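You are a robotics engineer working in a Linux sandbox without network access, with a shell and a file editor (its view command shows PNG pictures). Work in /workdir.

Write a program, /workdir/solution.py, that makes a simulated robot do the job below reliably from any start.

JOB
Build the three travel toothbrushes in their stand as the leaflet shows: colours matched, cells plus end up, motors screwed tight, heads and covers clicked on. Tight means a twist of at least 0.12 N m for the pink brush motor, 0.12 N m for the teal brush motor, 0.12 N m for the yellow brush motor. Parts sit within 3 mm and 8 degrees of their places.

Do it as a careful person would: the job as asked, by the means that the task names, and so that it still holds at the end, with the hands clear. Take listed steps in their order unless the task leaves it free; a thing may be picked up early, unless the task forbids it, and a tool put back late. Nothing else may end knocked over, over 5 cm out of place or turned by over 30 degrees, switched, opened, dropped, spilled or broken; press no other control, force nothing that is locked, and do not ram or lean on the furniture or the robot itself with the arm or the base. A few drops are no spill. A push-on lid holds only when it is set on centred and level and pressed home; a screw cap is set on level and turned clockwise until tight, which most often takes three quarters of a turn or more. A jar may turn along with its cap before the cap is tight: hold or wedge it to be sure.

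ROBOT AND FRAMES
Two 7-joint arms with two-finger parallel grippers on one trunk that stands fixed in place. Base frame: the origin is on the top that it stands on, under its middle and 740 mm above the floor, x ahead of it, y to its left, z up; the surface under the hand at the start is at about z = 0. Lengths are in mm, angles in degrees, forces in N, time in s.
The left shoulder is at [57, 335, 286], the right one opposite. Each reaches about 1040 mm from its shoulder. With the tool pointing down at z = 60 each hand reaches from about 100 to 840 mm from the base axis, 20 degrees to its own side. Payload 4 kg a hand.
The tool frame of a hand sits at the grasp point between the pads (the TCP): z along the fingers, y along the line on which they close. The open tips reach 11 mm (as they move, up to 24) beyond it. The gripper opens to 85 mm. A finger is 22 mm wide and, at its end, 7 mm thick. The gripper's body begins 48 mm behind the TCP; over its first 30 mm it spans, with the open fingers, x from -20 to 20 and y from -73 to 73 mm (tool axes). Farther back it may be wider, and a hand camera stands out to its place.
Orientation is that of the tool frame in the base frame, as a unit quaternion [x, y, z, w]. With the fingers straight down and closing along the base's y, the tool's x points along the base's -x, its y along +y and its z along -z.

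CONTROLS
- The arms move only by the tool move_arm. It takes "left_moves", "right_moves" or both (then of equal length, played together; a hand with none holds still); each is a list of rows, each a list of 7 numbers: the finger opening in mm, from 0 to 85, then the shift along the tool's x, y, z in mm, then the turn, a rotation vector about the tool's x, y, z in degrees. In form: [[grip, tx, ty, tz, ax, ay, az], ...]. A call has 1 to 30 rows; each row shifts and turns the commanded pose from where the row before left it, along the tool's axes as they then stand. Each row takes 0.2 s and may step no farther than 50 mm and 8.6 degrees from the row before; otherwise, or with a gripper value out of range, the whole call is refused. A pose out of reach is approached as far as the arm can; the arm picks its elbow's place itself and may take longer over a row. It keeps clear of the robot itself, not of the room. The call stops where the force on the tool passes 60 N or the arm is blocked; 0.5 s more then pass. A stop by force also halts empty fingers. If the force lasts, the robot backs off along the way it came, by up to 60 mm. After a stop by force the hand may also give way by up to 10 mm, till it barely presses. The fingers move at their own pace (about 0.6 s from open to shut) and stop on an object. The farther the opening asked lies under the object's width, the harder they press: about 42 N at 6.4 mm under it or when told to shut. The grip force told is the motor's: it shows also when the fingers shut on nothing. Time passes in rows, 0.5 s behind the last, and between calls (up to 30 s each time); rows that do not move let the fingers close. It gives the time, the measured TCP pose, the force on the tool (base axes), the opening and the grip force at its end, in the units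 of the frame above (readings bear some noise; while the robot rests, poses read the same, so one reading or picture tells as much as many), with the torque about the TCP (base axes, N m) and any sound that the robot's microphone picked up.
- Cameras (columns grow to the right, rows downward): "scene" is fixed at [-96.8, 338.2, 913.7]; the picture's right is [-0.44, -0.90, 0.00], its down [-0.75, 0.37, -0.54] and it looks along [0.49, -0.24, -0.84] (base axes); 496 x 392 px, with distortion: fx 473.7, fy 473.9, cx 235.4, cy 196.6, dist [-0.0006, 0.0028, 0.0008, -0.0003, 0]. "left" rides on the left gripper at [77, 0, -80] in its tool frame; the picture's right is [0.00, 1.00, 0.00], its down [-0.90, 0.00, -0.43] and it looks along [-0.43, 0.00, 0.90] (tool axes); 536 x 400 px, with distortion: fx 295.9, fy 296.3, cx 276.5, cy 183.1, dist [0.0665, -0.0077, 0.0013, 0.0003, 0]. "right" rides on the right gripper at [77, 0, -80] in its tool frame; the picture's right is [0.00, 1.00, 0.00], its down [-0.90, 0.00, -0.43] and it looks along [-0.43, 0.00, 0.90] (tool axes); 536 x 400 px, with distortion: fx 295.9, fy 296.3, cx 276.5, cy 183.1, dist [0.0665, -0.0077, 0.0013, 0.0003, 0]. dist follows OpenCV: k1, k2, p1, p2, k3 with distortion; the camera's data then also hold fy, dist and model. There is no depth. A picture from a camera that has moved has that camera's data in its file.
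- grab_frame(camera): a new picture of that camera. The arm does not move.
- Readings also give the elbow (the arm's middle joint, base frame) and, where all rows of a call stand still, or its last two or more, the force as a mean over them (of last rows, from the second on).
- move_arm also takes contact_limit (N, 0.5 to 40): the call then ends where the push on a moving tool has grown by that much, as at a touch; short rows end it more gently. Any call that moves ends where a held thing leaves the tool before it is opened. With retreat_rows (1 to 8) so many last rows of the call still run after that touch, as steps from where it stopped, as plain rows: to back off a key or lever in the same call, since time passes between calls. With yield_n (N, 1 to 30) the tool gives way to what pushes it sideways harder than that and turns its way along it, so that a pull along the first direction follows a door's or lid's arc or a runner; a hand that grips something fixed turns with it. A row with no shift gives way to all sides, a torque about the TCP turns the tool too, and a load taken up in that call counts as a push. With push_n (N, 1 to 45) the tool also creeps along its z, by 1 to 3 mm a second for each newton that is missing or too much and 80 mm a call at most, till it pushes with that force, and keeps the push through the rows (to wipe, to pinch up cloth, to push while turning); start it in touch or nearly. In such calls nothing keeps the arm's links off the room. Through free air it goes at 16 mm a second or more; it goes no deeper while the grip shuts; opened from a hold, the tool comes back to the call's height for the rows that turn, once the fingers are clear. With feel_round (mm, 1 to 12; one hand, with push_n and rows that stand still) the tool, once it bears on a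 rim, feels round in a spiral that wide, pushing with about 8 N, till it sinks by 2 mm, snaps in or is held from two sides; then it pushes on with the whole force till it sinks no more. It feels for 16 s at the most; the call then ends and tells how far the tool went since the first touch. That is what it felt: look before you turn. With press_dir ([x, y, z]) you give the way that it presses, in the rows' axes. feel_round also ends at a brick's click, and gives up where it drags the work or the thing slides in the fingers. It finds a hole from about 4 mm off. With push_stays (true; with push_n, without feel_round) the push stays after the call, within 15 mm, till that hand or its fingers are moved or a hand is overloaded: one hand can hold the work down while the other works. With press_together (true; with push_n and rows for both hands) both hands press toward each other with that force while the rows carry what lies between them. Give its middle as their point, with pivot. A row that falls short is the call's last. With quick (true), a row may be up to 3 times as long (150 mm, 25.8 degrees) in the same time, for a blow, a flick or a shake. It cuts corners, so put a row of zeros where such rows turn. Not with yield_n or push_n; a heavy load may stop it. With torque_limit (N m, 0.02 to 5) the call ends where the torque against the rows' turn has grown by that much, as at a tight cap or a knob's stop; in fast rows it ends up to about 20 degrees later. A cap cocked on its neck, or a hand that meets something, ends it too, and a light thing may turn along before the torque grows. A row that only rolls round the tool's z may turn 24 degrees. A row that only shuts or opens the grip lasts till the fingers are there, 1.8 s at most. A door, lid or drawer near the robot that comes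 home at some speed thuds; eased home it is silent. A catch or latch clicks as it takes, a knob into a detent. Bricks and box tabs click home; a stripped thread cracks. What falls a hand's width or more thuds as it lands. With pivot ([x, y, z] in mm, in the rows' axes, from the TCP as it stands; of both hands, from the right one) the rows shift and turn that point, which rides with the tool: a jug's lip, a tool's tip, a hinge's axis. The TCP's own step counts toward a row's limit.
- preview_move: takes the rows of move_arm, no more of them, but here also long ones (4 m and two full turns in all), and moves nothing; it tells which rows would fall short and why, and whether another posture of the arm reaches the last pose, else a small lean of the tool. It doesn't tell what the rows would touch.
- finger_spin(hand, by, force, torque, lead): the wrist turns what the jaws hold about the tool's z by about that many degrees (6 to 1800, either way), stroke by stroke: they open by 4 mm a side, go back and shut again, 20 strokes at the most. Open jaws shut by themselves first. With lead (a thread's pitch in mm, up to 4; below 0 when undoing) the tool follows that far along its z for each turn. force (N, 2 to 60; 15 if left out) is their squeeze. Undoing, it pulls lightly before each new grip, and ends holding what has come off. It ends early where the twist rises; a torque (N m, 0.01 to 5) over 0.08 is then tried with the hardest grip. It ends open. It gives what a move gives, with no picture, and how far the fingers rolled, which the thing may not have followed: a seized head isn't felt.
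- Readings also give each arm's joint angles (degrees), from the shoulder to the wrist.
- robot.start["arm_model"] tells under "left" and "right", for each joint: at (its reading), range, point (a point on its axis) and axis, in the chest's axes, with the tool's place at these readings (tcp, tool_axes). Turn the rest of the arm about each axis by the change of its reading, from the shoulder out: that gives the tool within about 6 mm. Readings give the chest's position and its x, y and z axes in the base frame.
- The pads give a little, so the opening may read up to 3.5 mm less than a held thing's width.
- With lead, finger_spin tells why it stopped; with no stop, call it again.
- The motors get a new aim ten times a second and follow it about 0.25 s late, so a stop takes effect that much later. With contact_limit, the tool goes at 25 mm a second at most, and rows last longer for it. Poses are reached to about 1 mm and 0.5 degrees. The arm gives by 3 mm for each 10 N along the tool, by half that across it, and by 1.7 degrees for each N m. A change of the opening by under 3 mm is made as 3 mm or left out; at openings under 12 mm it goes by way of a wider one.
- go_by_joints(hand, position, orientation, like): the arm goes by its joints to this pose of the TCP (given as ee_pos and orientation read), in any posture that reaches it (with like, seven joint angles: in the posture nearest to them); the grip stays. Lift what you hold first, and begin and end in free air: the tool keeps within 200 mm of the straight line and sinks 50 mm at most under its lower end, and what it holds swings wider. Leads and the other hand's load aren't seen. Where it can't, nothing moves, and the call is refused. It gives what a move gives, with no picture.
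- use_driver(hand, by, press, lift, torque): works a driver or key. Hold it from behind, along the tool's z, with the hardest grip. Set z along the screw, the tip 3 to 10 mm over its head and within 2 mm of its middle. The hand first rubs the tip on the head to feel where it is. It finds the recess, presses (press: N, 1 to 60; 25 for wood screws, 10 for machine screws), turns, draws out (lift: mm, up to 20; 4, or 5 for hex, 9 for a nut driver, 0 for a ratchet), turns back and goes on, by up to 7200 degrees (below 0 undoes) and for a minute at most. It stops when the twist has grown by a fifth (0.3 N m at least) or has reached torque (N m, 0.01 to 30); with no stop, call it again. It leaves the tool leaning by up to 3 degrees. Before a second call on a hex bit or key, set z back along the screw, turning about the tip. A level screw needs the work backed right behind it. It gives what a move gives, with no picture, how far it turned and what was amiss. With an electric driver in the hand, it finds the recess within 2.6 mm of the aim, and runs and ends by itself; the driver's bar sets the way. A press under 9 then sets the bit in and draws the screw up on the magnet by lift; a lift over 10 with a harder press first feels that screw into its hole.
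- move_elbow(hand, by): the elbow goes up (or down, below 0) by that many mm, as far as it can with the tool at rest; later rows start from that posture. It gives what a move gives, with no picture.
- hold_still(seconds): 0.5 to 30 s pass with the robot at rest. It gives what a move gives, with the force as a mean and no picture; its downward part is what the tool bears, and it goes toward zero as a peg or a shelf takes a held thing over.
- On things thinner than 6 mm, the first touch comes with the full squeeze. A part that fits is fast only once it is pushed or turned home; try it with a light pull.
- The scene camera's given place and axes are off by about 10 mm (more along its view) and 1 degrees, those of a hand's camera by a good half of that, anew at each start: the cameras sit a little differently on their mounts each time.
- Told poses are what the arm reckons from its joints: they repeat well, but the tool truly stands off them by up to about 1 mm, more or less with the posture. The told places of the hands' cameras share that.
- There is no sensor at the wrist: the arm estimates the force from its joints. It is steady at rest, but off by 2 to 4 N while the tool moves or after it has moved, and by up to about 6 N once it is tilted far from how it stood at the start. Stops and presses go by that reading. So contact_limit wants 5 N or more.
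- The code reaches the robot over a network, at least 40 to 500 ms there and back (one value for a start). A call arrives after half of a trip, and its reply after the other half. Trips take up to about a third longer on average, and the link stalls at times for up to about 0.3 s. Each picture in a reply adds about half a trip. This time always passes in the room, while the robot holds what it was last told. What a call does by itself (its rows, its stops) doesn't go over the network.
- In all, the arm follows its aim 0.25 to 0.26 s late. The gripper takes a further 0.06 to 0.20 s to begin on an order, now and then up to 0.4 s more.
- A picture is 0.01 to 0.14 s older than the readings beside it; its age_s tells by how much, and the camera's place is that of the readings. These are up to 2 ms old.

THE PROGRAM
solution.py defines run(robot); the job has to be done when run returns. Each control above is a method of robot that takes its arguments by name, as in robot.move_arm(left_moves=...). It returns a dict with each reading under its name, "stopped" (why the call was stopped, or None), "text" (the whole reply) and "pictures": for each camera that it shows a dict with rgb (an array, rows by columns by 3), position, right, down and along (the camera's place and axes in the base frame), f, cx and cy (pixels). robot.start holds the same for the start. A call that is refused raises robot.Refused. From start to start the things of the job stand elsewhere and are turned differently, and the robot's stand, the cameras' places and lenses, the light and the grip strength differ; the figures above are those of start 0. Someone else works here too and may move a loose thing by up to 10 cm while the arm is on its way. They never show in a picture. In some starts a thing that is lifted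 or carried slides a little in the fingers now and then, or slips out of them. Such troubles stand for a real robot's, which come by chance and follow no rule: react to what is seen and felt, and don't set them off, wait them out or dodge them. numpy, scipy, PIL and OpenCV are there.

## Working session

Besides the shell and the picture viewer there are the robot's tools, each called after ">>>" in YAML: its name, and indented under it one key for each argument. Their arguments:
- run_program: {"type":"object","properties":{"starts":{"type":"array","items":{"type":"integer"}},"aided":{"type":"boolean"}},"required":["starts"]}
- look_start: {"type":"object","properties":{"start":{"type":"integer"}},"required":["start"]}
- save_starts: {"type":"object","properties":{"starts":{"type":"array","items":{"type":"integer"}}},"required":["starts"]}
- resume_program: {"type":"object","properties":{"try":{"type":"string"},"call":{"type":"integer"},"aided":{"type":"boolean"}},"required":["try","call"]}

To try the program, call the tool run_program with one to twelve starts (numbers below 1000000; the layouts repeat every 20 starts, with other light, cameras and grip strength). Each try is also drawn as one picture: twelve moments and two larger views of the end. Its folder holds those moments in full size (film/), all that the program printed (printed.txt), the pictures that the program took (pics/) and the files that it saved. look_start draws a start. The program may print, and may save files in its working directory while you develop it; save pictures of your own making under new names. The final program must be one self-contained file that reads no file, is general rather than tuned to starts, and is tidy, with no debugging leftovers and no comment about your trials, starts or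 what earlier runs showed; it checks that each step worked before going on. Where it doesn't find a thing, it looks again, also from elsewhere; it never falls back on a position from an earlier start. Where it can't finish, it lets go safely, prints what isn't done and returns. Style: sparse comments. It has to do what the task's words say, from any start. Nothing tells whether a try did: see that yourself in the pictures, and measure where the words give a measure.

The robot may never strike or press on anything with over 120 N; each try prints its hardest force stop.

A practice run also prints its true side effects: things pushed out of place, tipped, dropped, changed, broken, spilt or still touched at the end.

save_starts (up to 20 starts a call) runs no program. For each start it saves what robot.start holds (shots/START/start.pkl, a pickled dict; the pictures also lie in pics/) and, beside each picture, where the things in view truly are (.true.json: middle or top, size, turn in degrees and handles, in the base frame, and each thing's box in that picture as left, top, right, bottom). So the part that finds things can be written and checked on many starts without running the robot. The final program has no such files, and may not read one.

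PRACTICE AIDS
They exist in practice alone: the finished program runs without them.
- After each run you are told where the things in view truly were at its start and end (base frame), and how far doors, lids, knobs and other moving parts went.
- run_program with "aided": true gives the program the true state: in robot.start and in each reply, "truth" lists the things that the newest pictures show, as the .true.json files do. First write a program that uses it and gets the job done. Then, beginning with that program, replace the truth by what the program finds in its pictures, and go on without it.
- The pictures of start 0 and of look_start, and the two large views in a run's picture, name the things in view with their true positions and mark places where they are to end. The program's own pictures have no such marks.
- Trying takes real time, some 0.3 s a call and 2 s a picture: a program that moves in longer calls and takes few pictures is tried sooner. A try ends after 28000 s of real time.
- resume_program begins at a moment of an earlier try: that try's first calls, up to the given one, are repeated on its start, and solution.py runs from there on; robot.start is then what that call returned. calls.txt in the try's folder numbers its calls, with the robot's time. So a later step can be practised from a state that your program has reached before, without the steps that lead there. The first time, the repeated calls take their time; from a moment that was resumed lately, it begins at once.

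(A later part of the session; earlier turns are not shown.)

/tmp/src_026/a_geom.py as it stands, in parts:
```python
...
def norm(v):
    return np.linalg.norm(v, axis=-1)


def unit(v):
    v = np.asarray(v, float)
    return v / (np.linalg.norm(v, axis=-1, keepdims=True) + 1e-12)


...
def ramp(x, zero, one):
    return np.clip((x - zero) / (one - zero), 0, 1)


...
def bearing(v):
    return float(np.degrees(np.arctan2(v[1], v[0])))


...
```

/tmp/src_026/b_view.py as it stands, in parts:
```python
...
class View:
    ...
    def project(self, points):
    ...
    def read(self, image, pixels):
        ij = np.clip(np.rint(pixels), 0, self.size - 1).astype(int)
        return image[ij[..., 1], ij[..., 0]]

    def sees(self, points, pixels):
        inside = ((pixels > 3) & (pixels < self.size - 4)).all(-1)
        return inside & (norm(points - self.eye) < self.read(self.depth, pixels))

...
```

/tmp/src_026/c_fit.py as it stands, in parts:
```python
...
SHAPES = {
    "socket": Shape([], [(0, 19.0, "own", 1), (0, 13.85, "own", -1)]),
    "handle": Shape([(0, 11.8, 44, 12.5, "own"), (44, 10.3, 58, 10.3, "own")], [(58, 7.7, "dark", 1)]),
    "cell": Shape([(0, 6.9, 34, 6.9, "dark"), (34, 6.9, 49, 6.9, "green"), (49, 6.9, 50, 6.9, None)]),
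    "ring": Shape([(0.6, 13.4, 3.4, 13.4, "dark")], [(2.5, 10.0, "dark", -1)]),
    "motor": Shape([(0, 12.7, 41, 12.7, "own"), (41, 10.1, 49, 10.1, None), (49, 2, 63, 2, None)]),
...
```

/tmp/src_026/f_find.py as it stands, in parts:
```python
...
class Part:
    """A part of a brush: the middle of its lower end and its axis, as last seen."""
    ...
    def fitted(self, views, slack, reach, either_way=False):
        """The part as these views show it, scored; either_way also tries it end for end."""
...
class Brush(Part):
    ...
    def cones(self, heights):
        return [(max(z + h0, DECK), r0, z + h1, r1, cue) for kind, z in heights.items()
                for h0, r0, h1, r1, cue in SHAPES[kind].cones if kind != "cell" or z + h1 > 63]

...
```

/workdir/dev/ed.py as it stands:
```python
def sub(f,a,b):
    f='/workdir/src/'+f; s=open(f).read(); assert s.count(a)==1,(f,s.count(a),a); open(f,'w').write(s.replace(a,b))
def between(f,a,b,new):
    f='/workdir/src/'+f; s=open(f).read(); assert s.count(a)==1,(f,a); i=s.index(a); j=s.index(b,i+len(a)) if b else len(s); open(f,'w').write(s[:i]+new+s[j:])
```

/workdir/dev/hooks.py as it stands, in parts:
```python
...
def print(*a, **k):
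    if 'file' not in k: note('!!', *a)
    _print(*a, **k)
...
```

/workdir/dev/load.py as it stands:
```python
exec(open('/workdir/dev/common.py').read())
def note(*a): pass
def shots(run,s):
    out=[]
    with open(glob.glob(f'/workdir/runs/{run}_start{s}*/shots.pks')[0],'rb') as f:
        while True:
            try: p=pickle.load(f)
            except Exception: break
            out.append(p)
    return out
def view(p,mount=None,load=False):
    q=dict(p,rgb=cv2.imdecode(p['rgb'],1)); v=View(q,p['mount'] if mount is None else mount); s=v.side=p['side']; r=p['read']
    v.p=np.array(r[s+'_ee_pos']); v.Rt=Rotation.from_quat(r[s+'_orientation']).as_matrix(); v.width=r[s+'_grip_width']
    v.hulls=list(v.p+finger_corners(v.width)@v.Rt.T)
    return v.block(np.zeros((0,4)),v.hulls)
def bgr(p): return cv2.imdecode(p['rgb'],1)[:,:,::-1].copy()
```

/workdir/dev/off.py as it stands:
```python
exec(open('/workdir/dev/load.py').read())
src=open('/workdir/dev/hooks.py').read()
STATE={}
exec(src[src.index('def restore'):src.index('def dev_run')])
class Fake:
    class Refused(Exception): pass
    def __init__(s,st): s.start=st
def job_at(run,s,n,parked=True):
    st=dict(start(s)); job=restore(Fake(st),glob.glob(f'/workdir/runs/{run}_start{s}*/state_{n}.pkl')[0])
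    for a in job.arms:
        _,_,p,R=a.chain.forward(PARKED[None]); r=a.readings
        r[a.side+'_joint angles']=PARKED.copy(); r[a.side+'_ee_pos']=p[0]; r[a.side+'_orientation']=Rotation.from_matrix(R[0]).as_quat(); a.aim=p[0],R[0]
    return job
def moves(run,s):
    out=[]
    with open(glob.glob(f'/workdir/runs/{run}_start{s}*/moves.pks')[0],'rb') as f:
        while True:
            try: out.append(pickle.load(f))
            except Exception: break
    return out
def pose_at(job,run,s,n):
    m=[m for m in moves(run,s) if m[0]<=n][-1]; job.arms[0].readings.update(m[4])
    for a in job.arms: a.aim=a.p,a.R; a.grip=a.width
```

View /tmp/o.png

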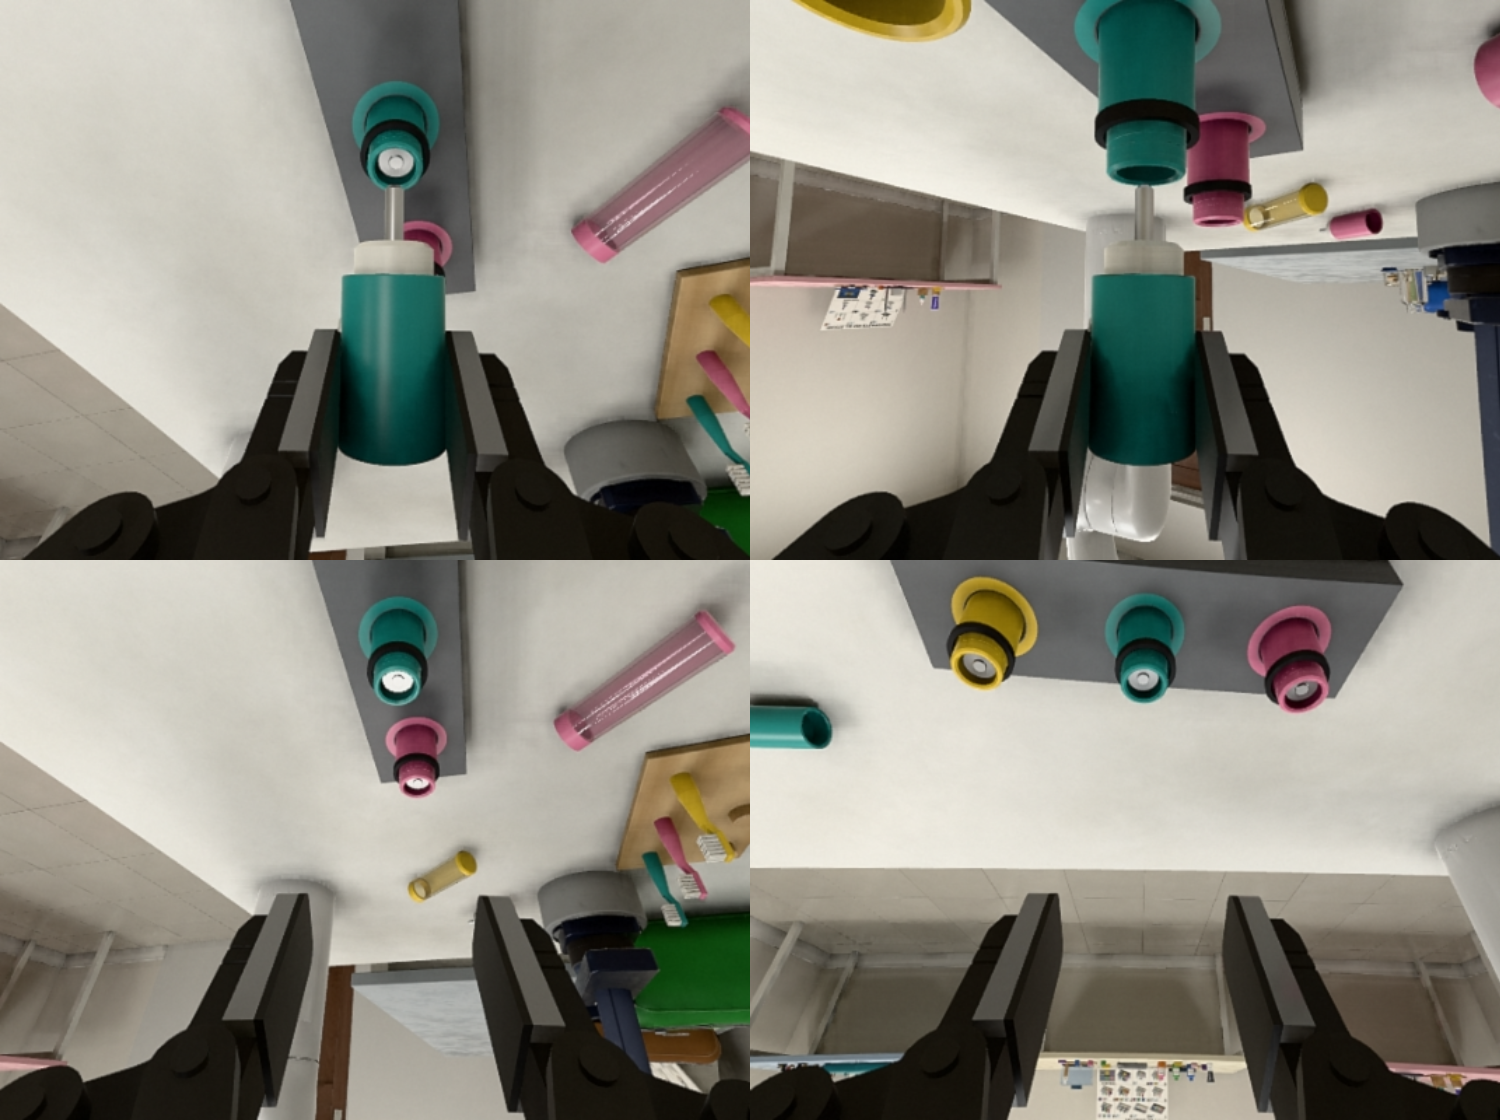

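```bash
cd /workdir; cat src/b_view.py src/c_fit.py
```

```text
# ---------------------------------------------------------------- pictures

# Mixes of red, green and blue in which a colour's edges stand out.
CUES = {
    "pink": (1.0, -1.0, 0.0),
    "teal": (-1.0, 0.5, 0.5),
    "yellow": (0.4, 0.6, -1.0),
    "green": (-0.5, 1.0, -0.5),
    "dark": (-0.33, -0.33, -0.33),
}
# The hues at which a colour begins, is full, begins to fade and ends; and its saturation when solid.
TINTS = {
    "pink": ((305, 320, 360, 374), 0.40),
    "teal": ((120, 150, 195, 210), 0.55),
    "yellow": ((36, 42, 62, 70), 0.65),
    "green": ((95, 110, 148, 160), 0.42),
    "wood": ((16, 24, 44, 52), 0.27),
}
# The brightness at which a shade begins, and at which it is full.
SHADES = {"dark": (0.6, 0.25), "black": (0.36, 0.28)}


class View:
    """A picture with its camera; mount corrects the told camera pose (turn, shift)."""

    def __init__(self, pic, mount=np.zeros(6)):
        self.pic = pic
        self.rgb = np.asarray(pic["rgb"])
        self.size = np.array(self.rgb.shape[1::-1])
        u, _, vt = np.linalg.svd(np.column_stack([pic["right"], pic["down"], pic["along"]]))
        self.told = u @ vt
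        self.focal = np.array([pic["f"], pic.get("fy", pic["f"])])
        self.centre = np.array([pic["cx"], pic["cy"]])
        self.dist = np.asarray(pic.get("dist", np.zeros(5)), float)
        self.depth = np.full(self.rgb.shape[:2], 1e4, np.float32)
        self.remount(mount)
        sample = self.rgb[::4, ::4].reshape(-1, 3).astype(float)
        top = sample.max(1)
        grey = sample[(top - sample.min(1) < 0.25 * top) & (top > 70) & (top < 250)]
        cast = np.median(grey / grey.mean(1, keepdims=True), 0) if len(grey) > 50 else np.ones(3)
        white = cast * max(np.percentile(sample.mean(1), 80), 120)
        self.hsv = cv2.split(cv2.cvtColor((self.rgb / white).astype(np.float32), cv2.COLOR_RGB2HSV))
        self.maps = {}

    def remount(self, mount):
        self.R = self.told @ Rotation.from_rotvec(mount[:3], degrees=True).as_matrix()
        self.eye = np.asarray(self.pic["position"], float) + self.told @ mount[3:]
        return self

    def project(self, points):
        c = (np.asarray(points, float) - self.eye) @ self.R
        depth = np.maximum(c[..., 2], 1.0)
        x, y = c[..., 0] / depth, c[..., 1] / depth
        k1, k2, p1, p2, k3 = self.dist
        r2 = np.minimum(x * x + y * y, 2.0)
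        f = 1 + r2 * (k1 + r2 * (k2 + r2 * k3))
        d = np.stack([x * f + 2 * p1 * x * y + p2 * (r2 + 2 * np.minimum(x * x, 2.0)),
                      y * f + p1 * (r2 + 2 * np.minimum(y * y, 2.0)) + 2 * p2 * x * y], -1)
        return d * self.focal + self.centre

    def rays(self, pixels):
        pixels = np.asarray(pixels, float)
        flat = ((pixels - self.centre) / self.focal).reshape(-1, 1, 2)
        xy = cv2.undistortPoints(flat, np.eye(3), self.dist).reshape(pixels.shape)
        return unit(np.concatenate([xy, np.ones_like(xy[..., :1])], -1) @ self.R.T)

    def read(self, image, pixels):
        ij = np.clip(np.rint(pixels), 0, self.size - 1).astype(int)
        return image[ij[..., 1], ij[..., 0]]

    def sees(self, points, pixels):
        inside = ((pixels > 3) & (pixels < self.size - 4)).all(-1)
        return inside & (norm(points - self.eye) < self.read(self.depth, pixels))

    def block(self, spheres, hulls=(), margin=3):
        """Notes what stands in the way: spheres in the room, and convex bodies right at the camera."""
        self.depth[:] = 1e4
        ahead = (spheres[:, :3] - self.eye) @ self.R[:, 2]
        spheres, ahead = spheres[ahead > spheres[:, 3] + 5], ahead[ahead > spheres[:, 3] + 5]
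        far, pixels = norm(spheres[:, :3] - self.eye), self.project(spheres[:, :3])
        size = self.focal[0] * spheres[:, 3] * np.sqrt(far / ahead) / ahead + 2
        for k in np.argsort(-far):
            if (abs(pixels[k] - self.size / 2) < self.size / 2 + size[k]).all():
                cv2.circle(self.depth, tuple(pixels[k].astype(int)), int(size[k]), far[k] - spheres[k, 3], -1)
        for corners in hulls:
            edge = cv2.convexHull(self.project(corners).astype(np.int32))
            cv2.fillConvexPoly(self.depth, edge, 0)
            cv2.polylines(self.depth, [edge], True, 0, 2 * margin)
        return self

    def tint(self, name):
        """How much each pixel has of a colour, from 0 to 1."""
        if name not in self.maps:
            h, s, v = self.hsv
            if name in SHADES:
                amount = ramp(v, *SHADES[name])
            else:
                hues, solid = TINTS[name]
                amount = np.interp(h, hues, (0, 1, 1, 0), period=360) * ramp(s, 0.06, solid) * ramp(v, 0.08, 0.16)
            self.maps[name] = amount.astype(np.float16)
        return self.maps[name]


def agreed(views, names, points, share=0.5):
    """How much of these colours points in the room have, in the share of the views that show the least."""
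    keys = np.rint(points.reshape(-1, 3) / 1.5).astype(np.int64) @ [1, 4096, 4096 ** 2]
    _, first, back = np.unique(keys, return_index=True, return_inverse=True)
    means = []
    for spots in np.array_split(points.reshape(-1, 3)[first], len(first) // 50000 + 1):
        values = np.full((len(views), len(spots)), np.inf, np.float32)
        for row, view in zip(values, views):
            pixels = view.project(spots)
            seen = view.sees(spots, pixels)
            row[seen] = np.max([view.read(view.tint(name), pixels[seen]) for name in names.split()], 0)
        count = np.isfinite(values).sum(0)
        used = np.arange(len(views))[:, None] < np.ceil(share * count)
        mean = np.where(used, np.sort(values, 0), 0).sum(0) / np.maximum(used.sum(0), 1)
        means.append(mean * (count >= min(2, len(views))))
    return np.concatenate(means)[back].reshape(points.shape[:-1])


# ---------------------------------------------------------------- fitting round parts to pictures

class Shape:
    """A round part as a stack of cones (height, radius, height, radius, cue).

    The cue "own" is the part's colour, "clear" its see-through version, None anything else.
    Rims are further circles to be seen (height, radius, cue, 1 if the cue lies inside or else -1).
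    Cones in others belong to the parts around it, which hide it or stand behind it.
    """

    def __init__(self, cones, rims=(), others=()):
        self.cones, self.rims, self.others = cones, rims, list(others)
        self.length = max((c[2] for c in cones), default=0)
        self.radius = max((max(c[1], c[3]) for c in cones if c[4]), default=0)
        self.middle = max((c[2] for c in cones if c[4]), default=0) / 2


SHAPES = {
    "socket": Shape([], [(0, 19.0, "own", 1), (0, 13.85, "own", -1)]),
    "handle": Shape([(0, 11.8, 44, 12.5, "own"), (44, 10.3, 58, 10.3, "own")], [(58, 7.7, "dark", 1)]),
    "cell": Shape([(0, 6.9, 34, 6.9, "dark"), (34, 6.9, 49, 6.9, "green"), (49, 6.9, 50, 6.9, None)]),
    "ring": Shape([(0.6, 13.4, 3.4, 13.4, "dark")], [(2.5, 10.0, "dark", -1)]),
    "motor": Shape([(0, 12.7, 41, 12.7, "own"), (41, 10.1, 49, 10.1, None), (49, 2, 63, 2, None)]),
    "head": Shape([(0, 5.7, 15, 5.8, "own"), (15, 5.8, 38, 3.0, "own"), (38, 3.0, 46, 3.0, None),
                   (46, 8.0, 68, 8.0, None)]),
    "cover": Shape([(0, 12.8, 9, 12.8, "own"), (9, 12.6, 81, 12.6, "clear"), (81, 12.8, 84, 12.8, "own")]),
}


def circle(base, axis, height, radius, count):
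    """Points round an axis, and the outward direction at each."""
    u, v = across(axis)
    a = np.linspace(0, 2 * np.pi, count, endpoint=False)[:, None]
    radial = np.cos(a) * u + np.sin(a) * v
    return base + height * axis + radius * radial, radial


def pierced(eye, points, base, axis, cone):
    """Where the line of sight through each point runs through the cone: in front of it, behind it."""
    h0, r0, h1, r1 = cone[:4]
    d = points - eye
    o = eye - base
    oh, dh = o @ axis, d @ axis
    dh = np.where(abs(dh) < 1e-6, 1e-6, dh)
    op, dp = o - oh * axis, d - dh[:, None] * axis
    ta, tb = (h0 - oh) / dh, (h1 - oh) / dh
    t = np.clip(-(dp @ op) / ((dp * dp).sum(1) + 1e-9), np.minimum(ta, tb), np.maximum(ta, tb))
    radius = r0 + (r1 - r0) * (oh + t * dh - h0) / (h1 - h0)
    hit = norm(op + t[:, None] * dp) < radius + 0.3
    return hit & (t <= 1), hit & (t > 1)


def outline(view, shape, base, axis, spacing=1.5):
    """The pieces of a part's outline: points, their pixels, the normals in the picture, and the cue."""
    pieces = []

    def add(points, along, outward, cue, owner):
        for k, cone in enumerate(shape.cones + shape.others):
            if k != owner and cone[4] != "clear" and len(points):
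                front, behind = pierced(view.eye, points, base, axis, cone)
                keep = ~(front | (behind & (cone[4] in (cue, "green"))))
                points, along, outward = points[keep], along[keep], outward[keep]
        if len(points):
            p = view.project(points)
            t = unit(view.project(points + 0.1 * along) - p)
            n = np.stack([t[:, 1], -t[:, 0]], 1)
            n *= np.sign((n * (view.project(points + 0.1 * outward) - p)).sum(1))[:, None]
            pieces.append((points, p, n, cue))

    o = view.eye - base
    flat = o - (o @ axis) * axis
    for k, (h0, r0, h1, r1, cue) in enumerate(shape.cones):
        if cue in (None, "clear"):
            continue
        for h, r, end in ((h0, r0, -1), (h1, r1, 1)):
            points, radial = circle(base, axis, h, r, int(2 * np.pi * r / spacing))
            facing = (unit(view.eye - points) * radial).sum(1)
            end_seen = (o @ axis - h) * end > 0
            if end_seen and cue == "green" and end > 0:
                keep, outward = facing > 0.25, -radial
            else:
                keep, outward = (facing < 0 if end_seen else facing > 0), radial
            if not (end_seen and end < 0 and k > 0):
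                add(points[keep], np.cross(axis, radial)[keep], outward[keep], cue, k)
        c = (r0 + (r1 - r0) * (o @ axis - h0) / (h1 - h0)) / max(norm(flat), 1e-6)
        if abs(c) < 0.9:
            s = np.linspace(0, 1, max(2, int((h1 - h0) / spacing)) + 2)[1:-1, None]
            for way in (-1, 1):
                radial = c * unit(flat) + way * np.sqrt(1 - c * c) * np.cross(axis, unit(flat))
                a, b = base + h0 * axis + r0 * radial, base + h1 * axis + r1 * radial
                add(a + s * (b - a), np.tile(b - a, (len(s), 1)) / 50, np.tile(radial, (len(s), 1)), cue, k)
    for h, r, cue, sign in shape.rims:
        if o @ axis > h:
            points, radial = circle(base, axis, h, r, int(2 * np.pi * r / spacing))
            owner = max((k for k, c in enumerate(shape.cones) if c[0] <= h <= c[2] and r < c[1]), default=None)
            add(points, np.cross(axis, radial), sign * radial, cue, owner)
    return pieces


def find_edges(view, cue, pixels, normals, reach):
    """Along each normal, the offset and height of the cue's steepest fall."""
    s = np.arange(-reach - 3.0, reach + 3.01, 0.5)
    q = pixels[:, None] + s[None, :, None] * normals[:, None]
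    profile = sum(weight * map_coordinates(view.rgb[..., k], [q[..., 1], q[..., 0]], float, order=1, mode="nearest")
                  for k, weight in enumerate(CUES[cue]))
    fall, s = profile[:, :-4] - profile[:, 4:], s[2:-2]
    best = (fall * np.where(abs(s) <= reach, 1 - 0.4 * (s / reach) ** 2, 0)).argmax(1)
    height = fall[np.arange(len(best)), best]
    weight = np.clip(fall - 0.5 * height[:, None], 0, None) * (abs(s - s[best][:, None]) <= 2)
    return (weight * s).sum(1) / (weight.sum(1) + 1e-9), height


class Fit:
    """A part's pose from its outline in some views.

    spread holds how far the first guess may be off: shifts along, then turns about, the axes of
    frame. A seventh unknown is how much blur widens the part in the pictures.
    """

    def __init__(self, views, shape, colour, base, axis, spread, frame=np.eye(3), reach=8.0, pivot=None):
        base, axis = np.array(base, float), unit(axis)
        pivot = shape.middle if pivot is None else pivot
        spread = np.maximum(np.r_[spread, 0.15], 1e-3)
        self.moved, self.match, self.count, self.edges = np.zeros(7), 0.0, 0, []
        while True:
            centre = base + pivot * axis
            rows, gaps, found, self.edges = [], [], [], []
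            for view in views:
                for points, pixels, normals, cue in outline(view, shape, base, axis):
                    ok = view.sees(points, pixels)
                    if not ok.any():
                        continue
                    points, normals = points[ok], normals[ok]
                    pixels = pixels[ok]
                    gap, height = find_edges(view, colour if cue == "own" else cue, pixels, normals, reach)
                    steps = list(frame.T) + [np.cross(np.radians(e), points - centre) for e in frame.T]
                    moves = view.project(np.array([points + 0.01 * d for d in steps])) - pixels
                    rows.append(np.vstack([(moves * normals).sum(2) / 0.01, np.ones(len(gap))]).T)
                    gaps.append(gap - self.moved[6])
                    found.append(height > 8)
                    self.edges.append([view] + [a[found[-1]] for a in (points, pixels + gap[:, None] * normals, normals)])
            if not rows:
                break
            rows, gaps, found = np.vstack(rows), np.concatenate(gaps), np.concatenate(found)
            step = np.zeros(7)
            for scale in (reach, reach / 2, reach / 4, reach / 4):
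                weight = 2.0 * found / (1 + ((gaps - rows @ step) / scale) ** 2) ** 2 / max(1, reach / 2)
                normal = rows.T @ (rows * weight[:, None]) + np.diag(spread ** -2)
                step = np.linalg.solve(normal, rows.T @ (weight * gaps) - self.moved / spread ** 2)
            self.moved += step
            axis = Rotation.from_rotvec(frame @ step[3:6], degrees=True).apply(axis)
            base = centre + frame @ step[:3] - pivot * axis
            self.count = len(gaps)
            self.match = float((found & (abs(gaps - rows @ step) < 0.9)).mean())
            if reach <= 2.0:
                break
            reach = max(2.0, reach * 0.62)
        self.base, self.axis = base, axis


def likeness(views, shape, colour, base, axis):
    """How well the colours in the pictures overlap with those that the part would show, from 0 to 1."""
    scores = []
    for view in views:
        rims = [view.project(np.vstack([circle(base, axis, h0, r0, 20)[0], circle(base, axis, h1, r1, 20)[0]]))
                for h0, r0, h1, r1, _ in shape.cones]
        middle = base + shape.middle * axis
        border = int(4 * view.focal[0] / norm(middle - view.eye)) + 1
        low = np.maximum(np.vstack(rims).min(0).astype(int) - border, 0)
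        high = np.minimum(np.vstack(rims).max(0).astype(int) + border + 1, view.size)
        if (high - low < 5).any() or not view.sees(middle, view.project(middle)):
            continue
        window = slice(low[1], high[1]), slice(low[0], high[0])

        def filled(pixels):
            mask = np.zeros((high - low)[::-1], np.uint8)
            return cv2.fillConvexPoly(mask, cv2.convexHull(np.int32((pixels - low) * 16)), 1, 8, 4) > 0

        drawn = {cue: np.zeros((high - low)[::-1], np.float32) for *_, cue in shape.cones if cue not in (None, "clear")}
        judged = np.zeros((high - low)[::-1], np.uint8)
        level = (view.eye - base) @ axis
        for cone, rim in sorted(zip(shape.cones, rims), key=lambda c: -abs(c[0][0] + c[0][2] - 2 * level)):
            mask = filled(rim)
            judged |= mask
            for cue, image in drawn.items():
                image[mask] = np.maximum(image[mask], 0.5) if cone[4] == "clear" else cone[4] == cue
        for h, r, cue, sign in shape.rims:
            if sign < 0:
                drawn[cue][filled(view.project(circle(base, axis, h, r, 20)[0]))] = 0
        judged = cv2.dilate(judged, cv2.getStructuringElement(cv2.MORPH_ELLIPSE, (2 * border + 1,) * 2)) > 0
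        judged &= view.depth[window] > norm(middle - view.eye)
        both = either = 1e-6
        for cue, image in drawn.items():
            seen = np.float32(view.tint(colour if cue == "own" else cue)[window])
            if cue == "dark":
                seen = seen * (1 - view.tint("green")[window])
            image = cv2.GaussianBlur(image, (0, 0), 0.8)
            both, either = both + np.minimum(image, seen)[judged].sum(), either + np.maximum(image, seen)[judged].sum()
        scores.append(both / either)
    return float(np.mean(sorted(scores)[len(scores) // 4:])) if scores else 0.0
```

```bash
cd /workdir; cat > /tmp/t38.py <<'E'
exec(open('/workdir/dev/off.py').read())
S=[p for p in shots('026',18) if 582<=p['n']<=595]
print([(p['n'],p['stack'][:2],p['side']) for p in S])
cv2.imwrite('/tmp/o.png',np.vstack([np.hstack([cv2.resize(bgr(p),None,fx=1.4,fy=1.4) for p in S[k:k+2]]) for k in (0,2)]))
for t in S[1]['truth']:
    if 'motor' in t['name']: print(t)
print([l for l in S[1]['loose'] if l[0]=='motor'])
E
python3 /tmp/t38.py
```

```text
[(585, ['inspect', 'fetch'], 'right'), (588, ['inspect', 'fetch'], 'right'), (593, ['pick', 'fetch'], 'right'), (595, ['pick', 'fetch'], 'right')]
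{'name': 'pink brush motor', 'centre': [-26.0, 109.0, 13.0], 'size': [26.0, 26.0, 63.0], 'yaw': 124.0, 'tilt': 90, 'foot_top_z': [0.0, 26.0]}
{'name': 'teal brush motor', 'centre': [262.0, 274.0, 13.0], 'size': [26.0, 26.0, 63.0], 'yaw': 85.0, 'tilt': 90, 'foot_top_z': [0.0, 26.0]}
[('motor', 'pink', array([-7.65686899, 82.35791085, 13.26912909]), array([-0.57255725,  0.81952007, -0.02377084])), ('motor', 'yellow', array([483.5923258 ,  -7.98452373,  12.95633272]), array([0.78465343, 0.61878354, 0.03776155])), ('motor', 'teal', array([263.06042308, 281.83932218,  13.31204398]), array([-0.08957693, -0.99564767,  0.02572349]))]
```

View /tmp/o.png

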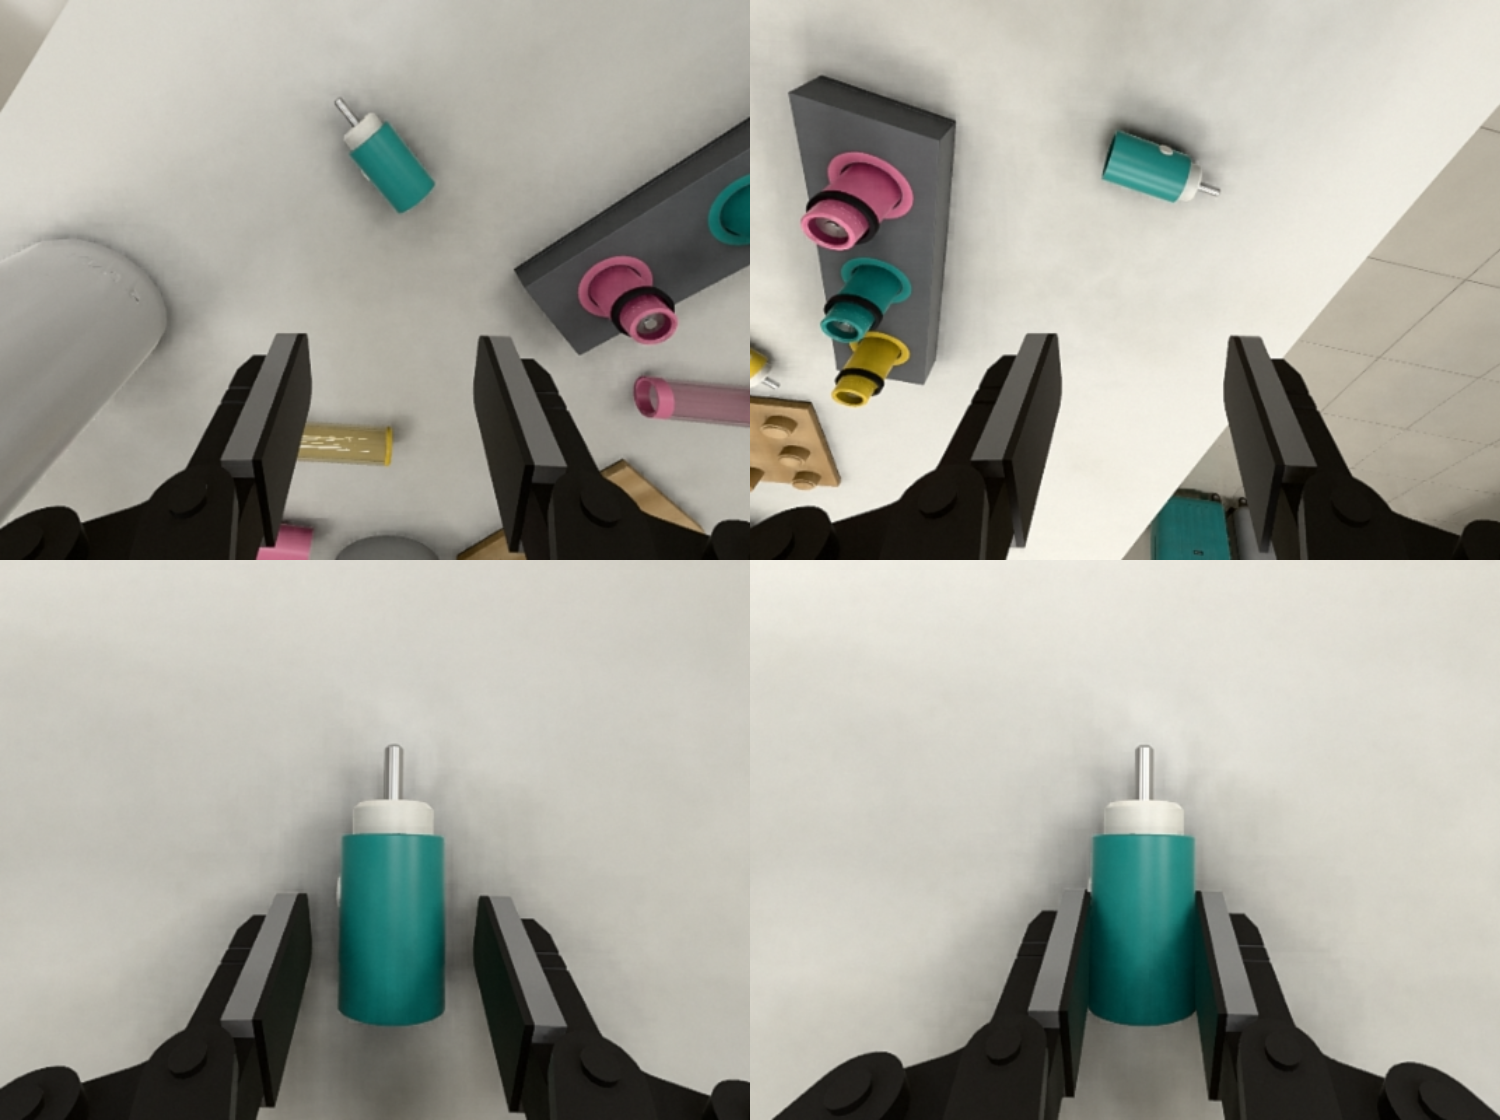

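```bash
cd /workdir; cat > /tmp/t39.py <<'E'
exec(open('/workdir/dev/off.py').read())
out=[]
for d in sorted(glob.glob('/workdir/runs/02[346]_start*')):
    run,s=d.split('/')[-1].split('_start')
    try: S=shots(run+'',s+'/../'+d.split('/')[-1]) if 0 else None
    except: pass
    S=[]
    with open(d+'/shots.pks','rb') as f:
        while True:
            try: S.append(pickle.load(f))
            except Exception: break
    I=[p for p in S if p['stack'][:2]==['inspect','fetch']]
    for a,b in zip(I[::2],I[1::2]):
        kind,col=a['step']
        if kind=='ring' or not b['truth']: continue
        va=view(a); vb=view(b)
        L=[Part(*l) for l in b['loose'] if l[0]==kind and l[1] in (None,col)]
        if not L: continue
        part=min(L,key=lambda q:norm(vb.project(q.middle)-vb.centre))
        T=[t for t in b['truth'] if kind in t['name'] and (kind=='cell' or col in t['name'])]
        if not T: continue
        t=min(T,key=lambda t:norm(t['centre']-part.middle))
        if norm(t['centre']-part.middle)>25: continue
        out.append((run,s,b['n'],kind,col,part.base,part.axis,t,a,b))
pickle.dump(out,open('/tmp/refinds.pkl','wb')); print(len(out))
for run,s,n,kind,col,base,axis,t,a,b in out:
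    part=Part(kind,None if kind=='cell' else col,base,axis); V=[view(a),view(b)]
    r=[Part(kind,part.colour,part.middle-w*part.shape.middle*axis,w*axis).fitted(V,4,9) for w in (1,-1)]
    if abs(r[0].score-r[1].score)<0.12 or r[1].score>r[0].score:
        print(run,s,n,part.name,'tilt',t['tilt'],'yaw',t['yaw'],[(round(bearing(q.axis)),round(q.axis[2],1),round(q.match,2),round(q.like,2)) for q in r],round(r[0].score-r[1].score,2))
E
python3 /tmp/t39.py
```

```text
290
023 0 179 pink handle tilt 0 yaw -146.0 [(-74, np.float64(-1.0), 0.74, 0.91), (174, np.float64(1.0), 0.97, 0.93)] -0.2
023 0 723 pink motor tilt 90 yaw 139.0 [(139, np.float64(-0.0), 0.89, 0.95), (-41, np.float64(0.0), 0.75, 0.86)] 0.11
023 0 747 pink motor tilt 90 yaw -90.0 [(180, np.float64(0.0), 0.96, 0.92), (0, np.float64(0.0), 0.78, 0.91)] 0.09
023 1 531 teal motor tilt 90 yaw 135.0 [(135, np.float64(0.0), 0.93, 0.9), (-45, np.float64(-0.0), 0.83, 0.81)] 0.09
023 1 786 pink motor tilt 90 yaw 171.0 [(170, np.float64(0.0), 0.87, 0.91), (-9, np.float64(0.0), 0.86, 0.83)] 0.04
023 2 481 teal motor tilt 90 yaw 74.0 [(-106, np.float64(0.0), 0.9, 0.83), (74, np.float64(-0.0), 0.99, 0.89)] -0.07
023 2 487 teal motor tilt 90 yaw 74.0 [(74, np.float64(0.0), 0.92, 0.89), (-106, np.float64(-0.0), 0.86, 0.83)] 0.06
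023 2 591 pink motor tilt 90 yaw -135.0 [(-135, np.float64(0.0), 0.93, 0.91), (45, np.float64(0.0), 0.84, 0.87)] 0.06
023 4 463 teal motor tilt 90 yaw 140.0 [(140, np.float64(0.0), 0.96, 0.9), (-40, np.float64(-0.0), 0.88, 0.81)] 0.08
023 4 682 pink motor tilt 90 yaw -46.0 [(-47, np.float64(-0.0), 0.89, 0.93), (133, np.float64(0.0), 0.87, 0.8)] 0.07
023 4 976 teal cover tilt 90 yaw 84.0 [(84, np.float64(-0.0), 0.82, 0.67), (-96, np.float64(0.0), 0.62, 0.63)] 0.12
023 5 461 teal motor tilt 90 yaw -22.0 [(-22, np.float64(-0.0), 0.89, 0.85), (158, np.float64(0.0), 0.75, 0.77)] 0.11
023 5 669 pink motor tilt 90 yaw 6.0 [(6, np.float64(0.0), 0.8, 0.93), (-174, np.float64(-0.0), 0.81, 0.92)] -0.0
023 5 675 pink motor tilt 90 yaw 6.0 [(-174, np.float64(0.0), 0.81, 0.93), (6, np.float64(0.0), 0.79, 0.93)] 0.01
023 5 743 pink motor tilt 90 yaw -25.0 [(-115, np.float64(0.0), 0.85, 0.92), (64, np.float64(-0.0), 0.82, 0.85)] 0.05
023 8 94 teal handle tilt 0 yaw -122.0 [(80, np.float64(-1.0), 0.67, 0.88), (-62, np.float64(1.0), 0.95, 0.9)] -0.23
024 11 475 teal motor tilt 90 yaw -83.0 [(-83, np.float64(-0.0), 0.91, 0.9), (97, np.float64(0.0), 0.82, 0.82)] 0.09
024 11 546 teal motor tilt 90 yaw 34.0 [(-56, np.float64(0.0), 0.86, 0.83), (124, np.float64(0.0), 0.86, 0.85)] -0.01
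024 11 554 teal motor tilt 90 yaw 34.0 [(124, np.float64(0.0), 0.87, 0.86), (-56, np.float64(0.0), 0.86, 0.84)] 0.02
024 11 811 pink motor tilt 90 yaw -110.0 [(-110, np.float64(0.0), 0.77, 0.93), (70, np.float64(0.0), 0.81, 0.87)] 0.01
024 12 494 teal motor tilt 90 yaw -155.0 [(-155, np.float64(-0.0), 0.97, 0.91), (25, np.float64(0.0), 0.98, 0.87)] 0.02
024 12 722 pink motor tilt 90 yaw 92.0 [(92, np.float64(0.0), 0.87, 0.88), (-88, np.float64(-0.0), 0.86, 0.85)] 0.03
024 12 743 pink motor tilt 90 yaw -30.0 [(60, np.float64(0.0), 0.86, 0.9), (-119, np.float64(0.0), 0.91, 0.83)] 0.01
024 12 1021 teal cover tilt 90 yaw -5.0 [(175, np.float64(0.0), 0.63, 0.68), (-5, np.float64(0.0), 0.7, 0.7)] -0.05
024 13 580 teal motor tilt 90 yaw -69.0 [(-70, np.float64(0.0), 0.92, 0.86), (110, np.float64(0.0), 0.82, 0.81)] 0.07
024 13 612 teal motor tilt 90 yaw -145.0 [(-55, np.float64(0.0), 0.95, 0.85), (125, np.float64(0.0), 0.92, 0.81)] 0.03
024 13 858 pink motor tilt 90 yaw 77.0 [(76, np.float64(0.0), 0.97, 0.93), (-103, np.float64(-0.0), 0.85, 0.85)] 0.1
024 13 1226 teal cover tilt 90 yaw 67.0 [(66, np.float64(-0.0), 0.79, 0.66), (-114, np.float64(0.0), 0.63, 0.61)] 0.1
024 13 1363 pink cover tilt 90 yaw -12.0 [(-12, np.float64(-0.0), 0.81, 0.79), (168, np.float64(0.0), 0.63, 0.74)] 0.12
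024 14 468 teal motor tilt 90 yaw 158.0 [(158, np.float64(-0.0), 0.98, 0.93), (-22, np.float64(0.0), 0.89, 0.83)] 0.1
024 14 676 pink motor tilt 90 yaw -55.0 [(-54, np.float64(-0.0), 0.87, 0.92), (125, np.float64(0.0), 0.88, 0.83)] 0.04
024 14 948 teal cover tilt 90 yaw -29.0 [(151, np.float64(0.0), 0.68, 0.65), (-28, np.float64(0.0), 0.81, 0.69)] -0.09
024 14 954 teal cover tilt 90 yaw -29.0 [(-29, np.float64(0.0), 0.7, 0.69), (151, np.float64(-0.0), 0.63, 0.64)] 0.06
024 15 475 teal motor tilt 90 yaw 160.0 [(-20, np.float64(0.0), 0.81, 0.82), (160, np.float64(0.0), 0.91, 0.89)] -0.08
024 15 481 teal motor tilt 90 yaw 160.0 [(160, np.float64(0.0), 0.99, 0.9), (-20, np.float64(0.0), 0.98, 0.87)] 0.02
024 3 581 pink motor tilt 90 yaw 168.0 [(-103, np.float64(0.0), 0.9, 0.87), (78, np.float64(-0.0), 0.82, 0.76)] 0.09
024 3 588 pink motor tilt 90 yaw 168.0 [(-103, np.float64(0.0), 0.71, 0.84), (77, np.float64(0.0), 0.68, 0.84)] 0.02
024 3 611 pink motor tilt 90 yaw 170.0 [(-101, np.float64(0.0), 0.82, 0.89), (80, np.float64(0.0), 0.86, 0.84)] 0.0
024 3 638 pink motor tilt 90 yaw -2.0 [(-92, np.float64(0.0), 0.86, 0.9), (88, np.float64(0.0), 0.82, 0.89)] 0.03
024 9 494 teal motor tilt 90 yaw 158.0 [(157, np.float64(-0.0), 0.97, 0.86), (-22, np.float64(0.0), 0.87, 0.82)] 0.07
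024 9 517 teal motor tilt 90 yaw 150.0 [(-120, np.float64(0.0), 0.96, 0.92), (60, np.float64(0.0), 0.87, 0.89)] 0.06
024 9 626 pink motor tilt 90 yaw -102.0 [(-102, np.float64(-0.0), 0.85, 0.91), (78, np.float64(0.0), 0.82, 0.83)] 0.06
024 9 1026 teal cover tilt 90 yaw 42.0 [(43, np.float64(-0.0), 0.76, 0.68), (-137, np.float64(0.0), 0.67, 0.65)] 0.06
026 10 467 teal motor tilt 90 yaw 131.0 [(131, np.float64(0.0), 0.93, 0.85), (-49, np.float64(0.0), 0.84, 0.83)] 0.06
026 10 706 pink motor tilt 90 yaw 80.0 [(80, np.float64(0.0), 0.82, 0.93), (-100, np.float64(0.0), 0.75, 0.89)] 0.06
026 10 1026 teal cover tilt 90 yaw -174.0 [(-174, np.float64(-0.0), 0.73, 0.68), (6, np.float64(0.0), 0.58, 0.64)] 0.09
026 10 1047 teal cover tilt 90 yaw -174.0 [(-175, np.float64(0.0), 0.71, 0.65), (8, np.float64(0.1), 0.51, 0.63)] 0.12
026 11 561 teal motor tilt 90 yaw -83.0 [(-84, np.float64(-0.0), 0.91, 0.9), (96, np.float64(0.0), 0.83, 0.81)] 0.09
026 11 865 pink motor tilt 90 yaw -110.0 [(-110, np.float64(-0.0), 0.77, 0.93), (70, np.float64(0.0), 0.82, 0.87)] 0.01
026 11 1261 pink cover tilt 90 yaw 10.0 [(10, np.float64(0.0), 0.82, 0.78), (-170, np.float64(-0.0), 0.66, 0.72)] 0.11
026 15 487 teal motor tilt 90 yaw 160.0 [(-20, np.float64(-0.0), 0.73, 0.83), (160, np.float64(0.0), 0.83, 0.91)] -0.09
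026 15 493 teal motor tilt 90 yaw 160.0 [(160, np.float64(0.0), 0.99, 0.9), (-20, np.float64(0.0), 0.98, 0.87)] 0.02
026 15 724 pink motor tilt 90 yaw 114.0 [(114, np.float64(-0.0), 0.96, 0.92), (-66, np.float64(0.0), 0.87, 0.86)] 0.07
026 16 542 teal motor tilt 90 yaw -32.0 [(-31, np.float64(0.0), 0.88, 0.9), (149, np.float64(-0.0), 0.78, 0.82)] 0.09
026 16 566 teal motor tilt 90 yaw -120.0 [(-31, np.float64(0.0), 0.81, 0.88), (149, np.float64(-0.0), 0.77, 0.8)] 0.06
026 16 605 teal motor tilt 90 yaw 96.0 [(-174, np.float64(0.0), 0.76, 0.81), (6, np.float64(-0.0), 0.69, 0.7)] 0.09
026 16 906 pink motor tilt 90 yaw -38.0 [(-38, np.float64(0.0), 0.85, 0.92), (142, np.float64(0.0), 0.86, 0.84)] 0.04
026 16 1193 teal cover tilt 90 yaw -99.0 [(-99, np.float64(0.0), 0.78, 0.66), (81, np.float64(0.0), 0.63, 0.61)] 0.1
026 16 1421 pink cover tilt 90 yaw 151.0 [(151, np.float64(0.0), 0.79, 0.79), (-30, np.float64(0.0), 0.6, 0.75)] 0.11
026 16 1498 pink cover tilt 97 yaw -171.0 [(97, np.float64(-0.1), 0.66, 0.78), (-83, np.float64(0.1), 0.5, 0.72)] 0.11
026 17 555 teal motor tilt 90 yaw -85.0 [(-85, np.float64(0.0), 0.94, 0.82), (95, np.float64(-0.0), 0.89, 0.83)] 0.02
026 17 587 teal motor tilt 90 yaw 29.0 [(-61, np.float64(0.0), 0.83, 0.88), (119, np.float64(-0.0), 0.82, 0.82)] 0.03
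026 17 695 pink motor tilt 90 yaw -76.0 [(-76, np.float64(0.0), 0.96, 0.92), (104, np.float64(-0.0), 0.88, 0.84)] 0.08
026 17 1048 teal cover tilt 90 yaw -160.0 [(-160, np.float64(-0.0), 0.79, 0.66), (20, np.float64(-0.0), 0.64, 0.61)] 0.1
026 18 588 teal motor tilt 90 yaw 85.0 [(-95, np.float64(0.0), 0.7, 0.88), (85, np.float64(-0.0), 0.68, 0.89)] 0.01
026 18 634 teal motor tilt 90 yaw 90.0 [(-180, np.float64(0.0), 0.94, 0.78), (0, np.float64(-0.0), 0.96, 0.89)] -0.07
026 18 640 teal motor tilt 90 yaw 90.0 [(0, np.float64(-0.0), 0.96, 0.89), (-180, np.float64(0.0), 0.89, 0.78)] 0.09
026 18 667 teal motor tilt 90 yaw -120.0 [(150, np.float64(0.0), 0.98, 0.91), (-30, np.float64(-0.0), 0.9, 0.79)] 0.1
026 18 771 yellow motor tilt 90 yaw 38.0 [(38, np.float64(0.0), 0.98, 0.92), (-142, np.float64(-0.0), 0.87, 0.86)] 0.08
026 18 887 pink motor tilt 90 yaw 124.0 [(124, np.float64(-0.0), 0.86, 0.95), (-56, np.float64(0.0), 0.86, 0.87)] 0.04
026 19 697 teal motor tilt 90 yaw -45.0 [(-45, np.float64(0.0), 0.94, 0.9), (134, np.float64(0.0), 0.96, 0.82)] 0.03
026 19 720 teal motor tilt 90 yaw 0.0 [(-90, np.float64(0.0), 0.78, 0.86), (90, np.float64(-0.0), 0.79, 0.84)] 0.0
026 19 930 pink motor tilt 90 yaw 80.0 [(80, np.float64(0.0), 0.96, 0.91), (-100, np.float64(-0.0), 0.92, 0.85)] 0.05
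026 19 1169 teal cover tilt 90 yaw -51.0 [(-51, np.float64(0.0), 0.68, 0.73), (129, np.float64(-0.0), 0.59, 0.69)] 0.07
026 19 1182 teal cover tilt 90 yaw -51.0 [(-51, np.float64(0.0), 0.65, 0.74), (128, np.float64(-0.0), 0.51, 0.7)] 0.09
026 19 1195 teal cover tilt 90 yaw -51.0 [(-51, np.float64(0.0), 0.69, 0.74), (129, np.float64(-0.0), 0.6, 0.7)] 0.06
026 19 1208 teal cover tilt 90 yaw -51.0 [(-51, np.float64(0.0), 0.68, 0.74), (128, np.float64(-0.0), 0.58, 0.7)] 0.07
026 19 1221 teal cover tilt 90 yaw -51.0 [(-51, np.float64(0.0), 0.69, 0.74), (128, np.float64(-0.0), 0.56, 0.7)] 0.08
026 19 1234 teal cover tilt 90 yaw -51.0 [(-51, np.float64(0.0), 0.69, 0.74), (128, np.float64(-0.0), 0.6, 0.7)] 0.06
026 19 1247 teal cover tilt 90 yaw -51.0 [(-51, np.float64(0.0), 0.68, 0.74), (129, np.float64(-0.0), 0.57, 0.7)] 0.08
026 9 463 teal motor tilt 90 yaw 158.0 [(158, np.float64(0.0), 0.92, 0.91), (-22, np.float64(-0.0), 0.85, 0.83)] 0.07
026 9 488 teal motor tilt 90 yaw -90.0 [(-180, np.float64(0.0), 0.92, 0.84), (0, np.float64(0.0), 0.85, 0.86)] 0.02
026 9 605 pink motor tilt 90 yaw -102.0 [(-102, np.float64(-0.0), 0.85, 0.91), (78, np.float64(0.0), 0.82, 0.84)] 0.05
026 9 992 teal cover tilt 90 yaw 42.0 [(42, np.float64(0.0), 0.62, 0.62), (-138, np.float64(-0.0), 0.52, 0.58)] 0.07
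026 9 1066 pink cover tilt 90 yaw 156.0 [(155, np.float64(-0.0), 0.75, 0.81), (-24, np.float64(0.0), 0.59, 0.75)] 0.11
```

```bash
cd /workdir; cat > /tmp/e2.py <<'E'
exec(open('/workdir/dev/ed.py').read())
s=open('/workdir/src/c_fit.py').read()
if 'def shaft_shows' not in s:
    open('/workdir/src/c_fit.py','a').write('''

def shaft_shows(views, base, axis):
    """How clearly a motor's shaft stands out where it would be, from 0 to 1: this tells its ends apart."""
    h0, radius, h1 = SHAPES["motor"].cones[-1][:3]
    line, contrasts = base + np.outer(np.linspace(h0 + 3, h1 - 2, 10), axis), [0.0]
    for view in views:
        if view.sees(line, view.project(line)).all():
            aside = np.outer(np.linspace(-2, 2, 17) * radius, unit(np.cross(axis, view.eye - line[0])))
            profile = np.median(view.read(view.hsv[2], view.project(line[:, None] + aside)), 0)
            contrasts.append(np.ptp(profile - np.linspace(profile[0], profile[-1], 17)) / (profile.mean() + 0.1))
    return float(ramp(np.mean(contrasts[1:] or contrasts), 0.05, 0.3))
''')
E
python3 /tmp/e2.py; cat > /tmp/t40.py <<'E'
exec(open('/workdir/dev/off.py').read())
out=pickle.load(open('/tmp/refinds.pkl','rb')); rows=[]
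for run,s,n,kind,col,base,axis,t,a,b in out:
    if kind!='motor': continue
    part=Part(kind,col,base,axis); V=[view(a),view(b)]
    r=[Part(kind,part.colour,part.middle-w*part.shape.middle*axis,w*axis).fitted(V,4,9) for w in (1,-1)]
    # the true centre lies towards the shaft
    r.sort(key=lambda q:norm(q.base+31.5*q.axis-t['centre']))
    rows.append((r[0].score-r[1].score,*[shaft_shows(V,q.base,q.axis) for q in r],*[shaft_shows([v],q.base,q.axis) for q in r for v in V]))
rows=np.array(rows); print(len(rows)); print(np.percentile(rows,[0,2,10,50,90,98,100],axis=0).round(2))
print(rows[np.argsort(rows[:,1]-rows[:,2])[:6]].round(2))
E
python3 /tmp/t40.py
```

```text
64
[[-0.01  0.6   0.    0.22  0.28  0.    0.  ]
 [-0.    0.75  0.    0.34  0.34  0.    0.  ]
 [ 0.01  0.91  0.    0.57  0.68  0.    0.  ]
 [ 0.06  1.    0.    1.    1.    0.    0.  ]
 [ 0.1   1.    0.    1.    1.    0.    0.  ]
 [ 0.15  1.    0.17  1.    1.    0.33  0.01]
 [ 0.32  1.    0.28  1.    1.    0.56  0.18]]
[[0.03 0.6  0.   0.22 0.98 0.   0.  ]
 [0.02 1.   0.28 1.   1.   0.56 0.  ]
 [0.01 0.75 0.   0.56 0.94 0.   0.  ]
 [0.01 0.75 0.   0.57 0.94 0.   0.  ]
 [0.01 1.   0.18 1.   1.   0.36 0.01]
 [0.07 0.85 0.   1.   0.56 0.   0.  ]]
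```

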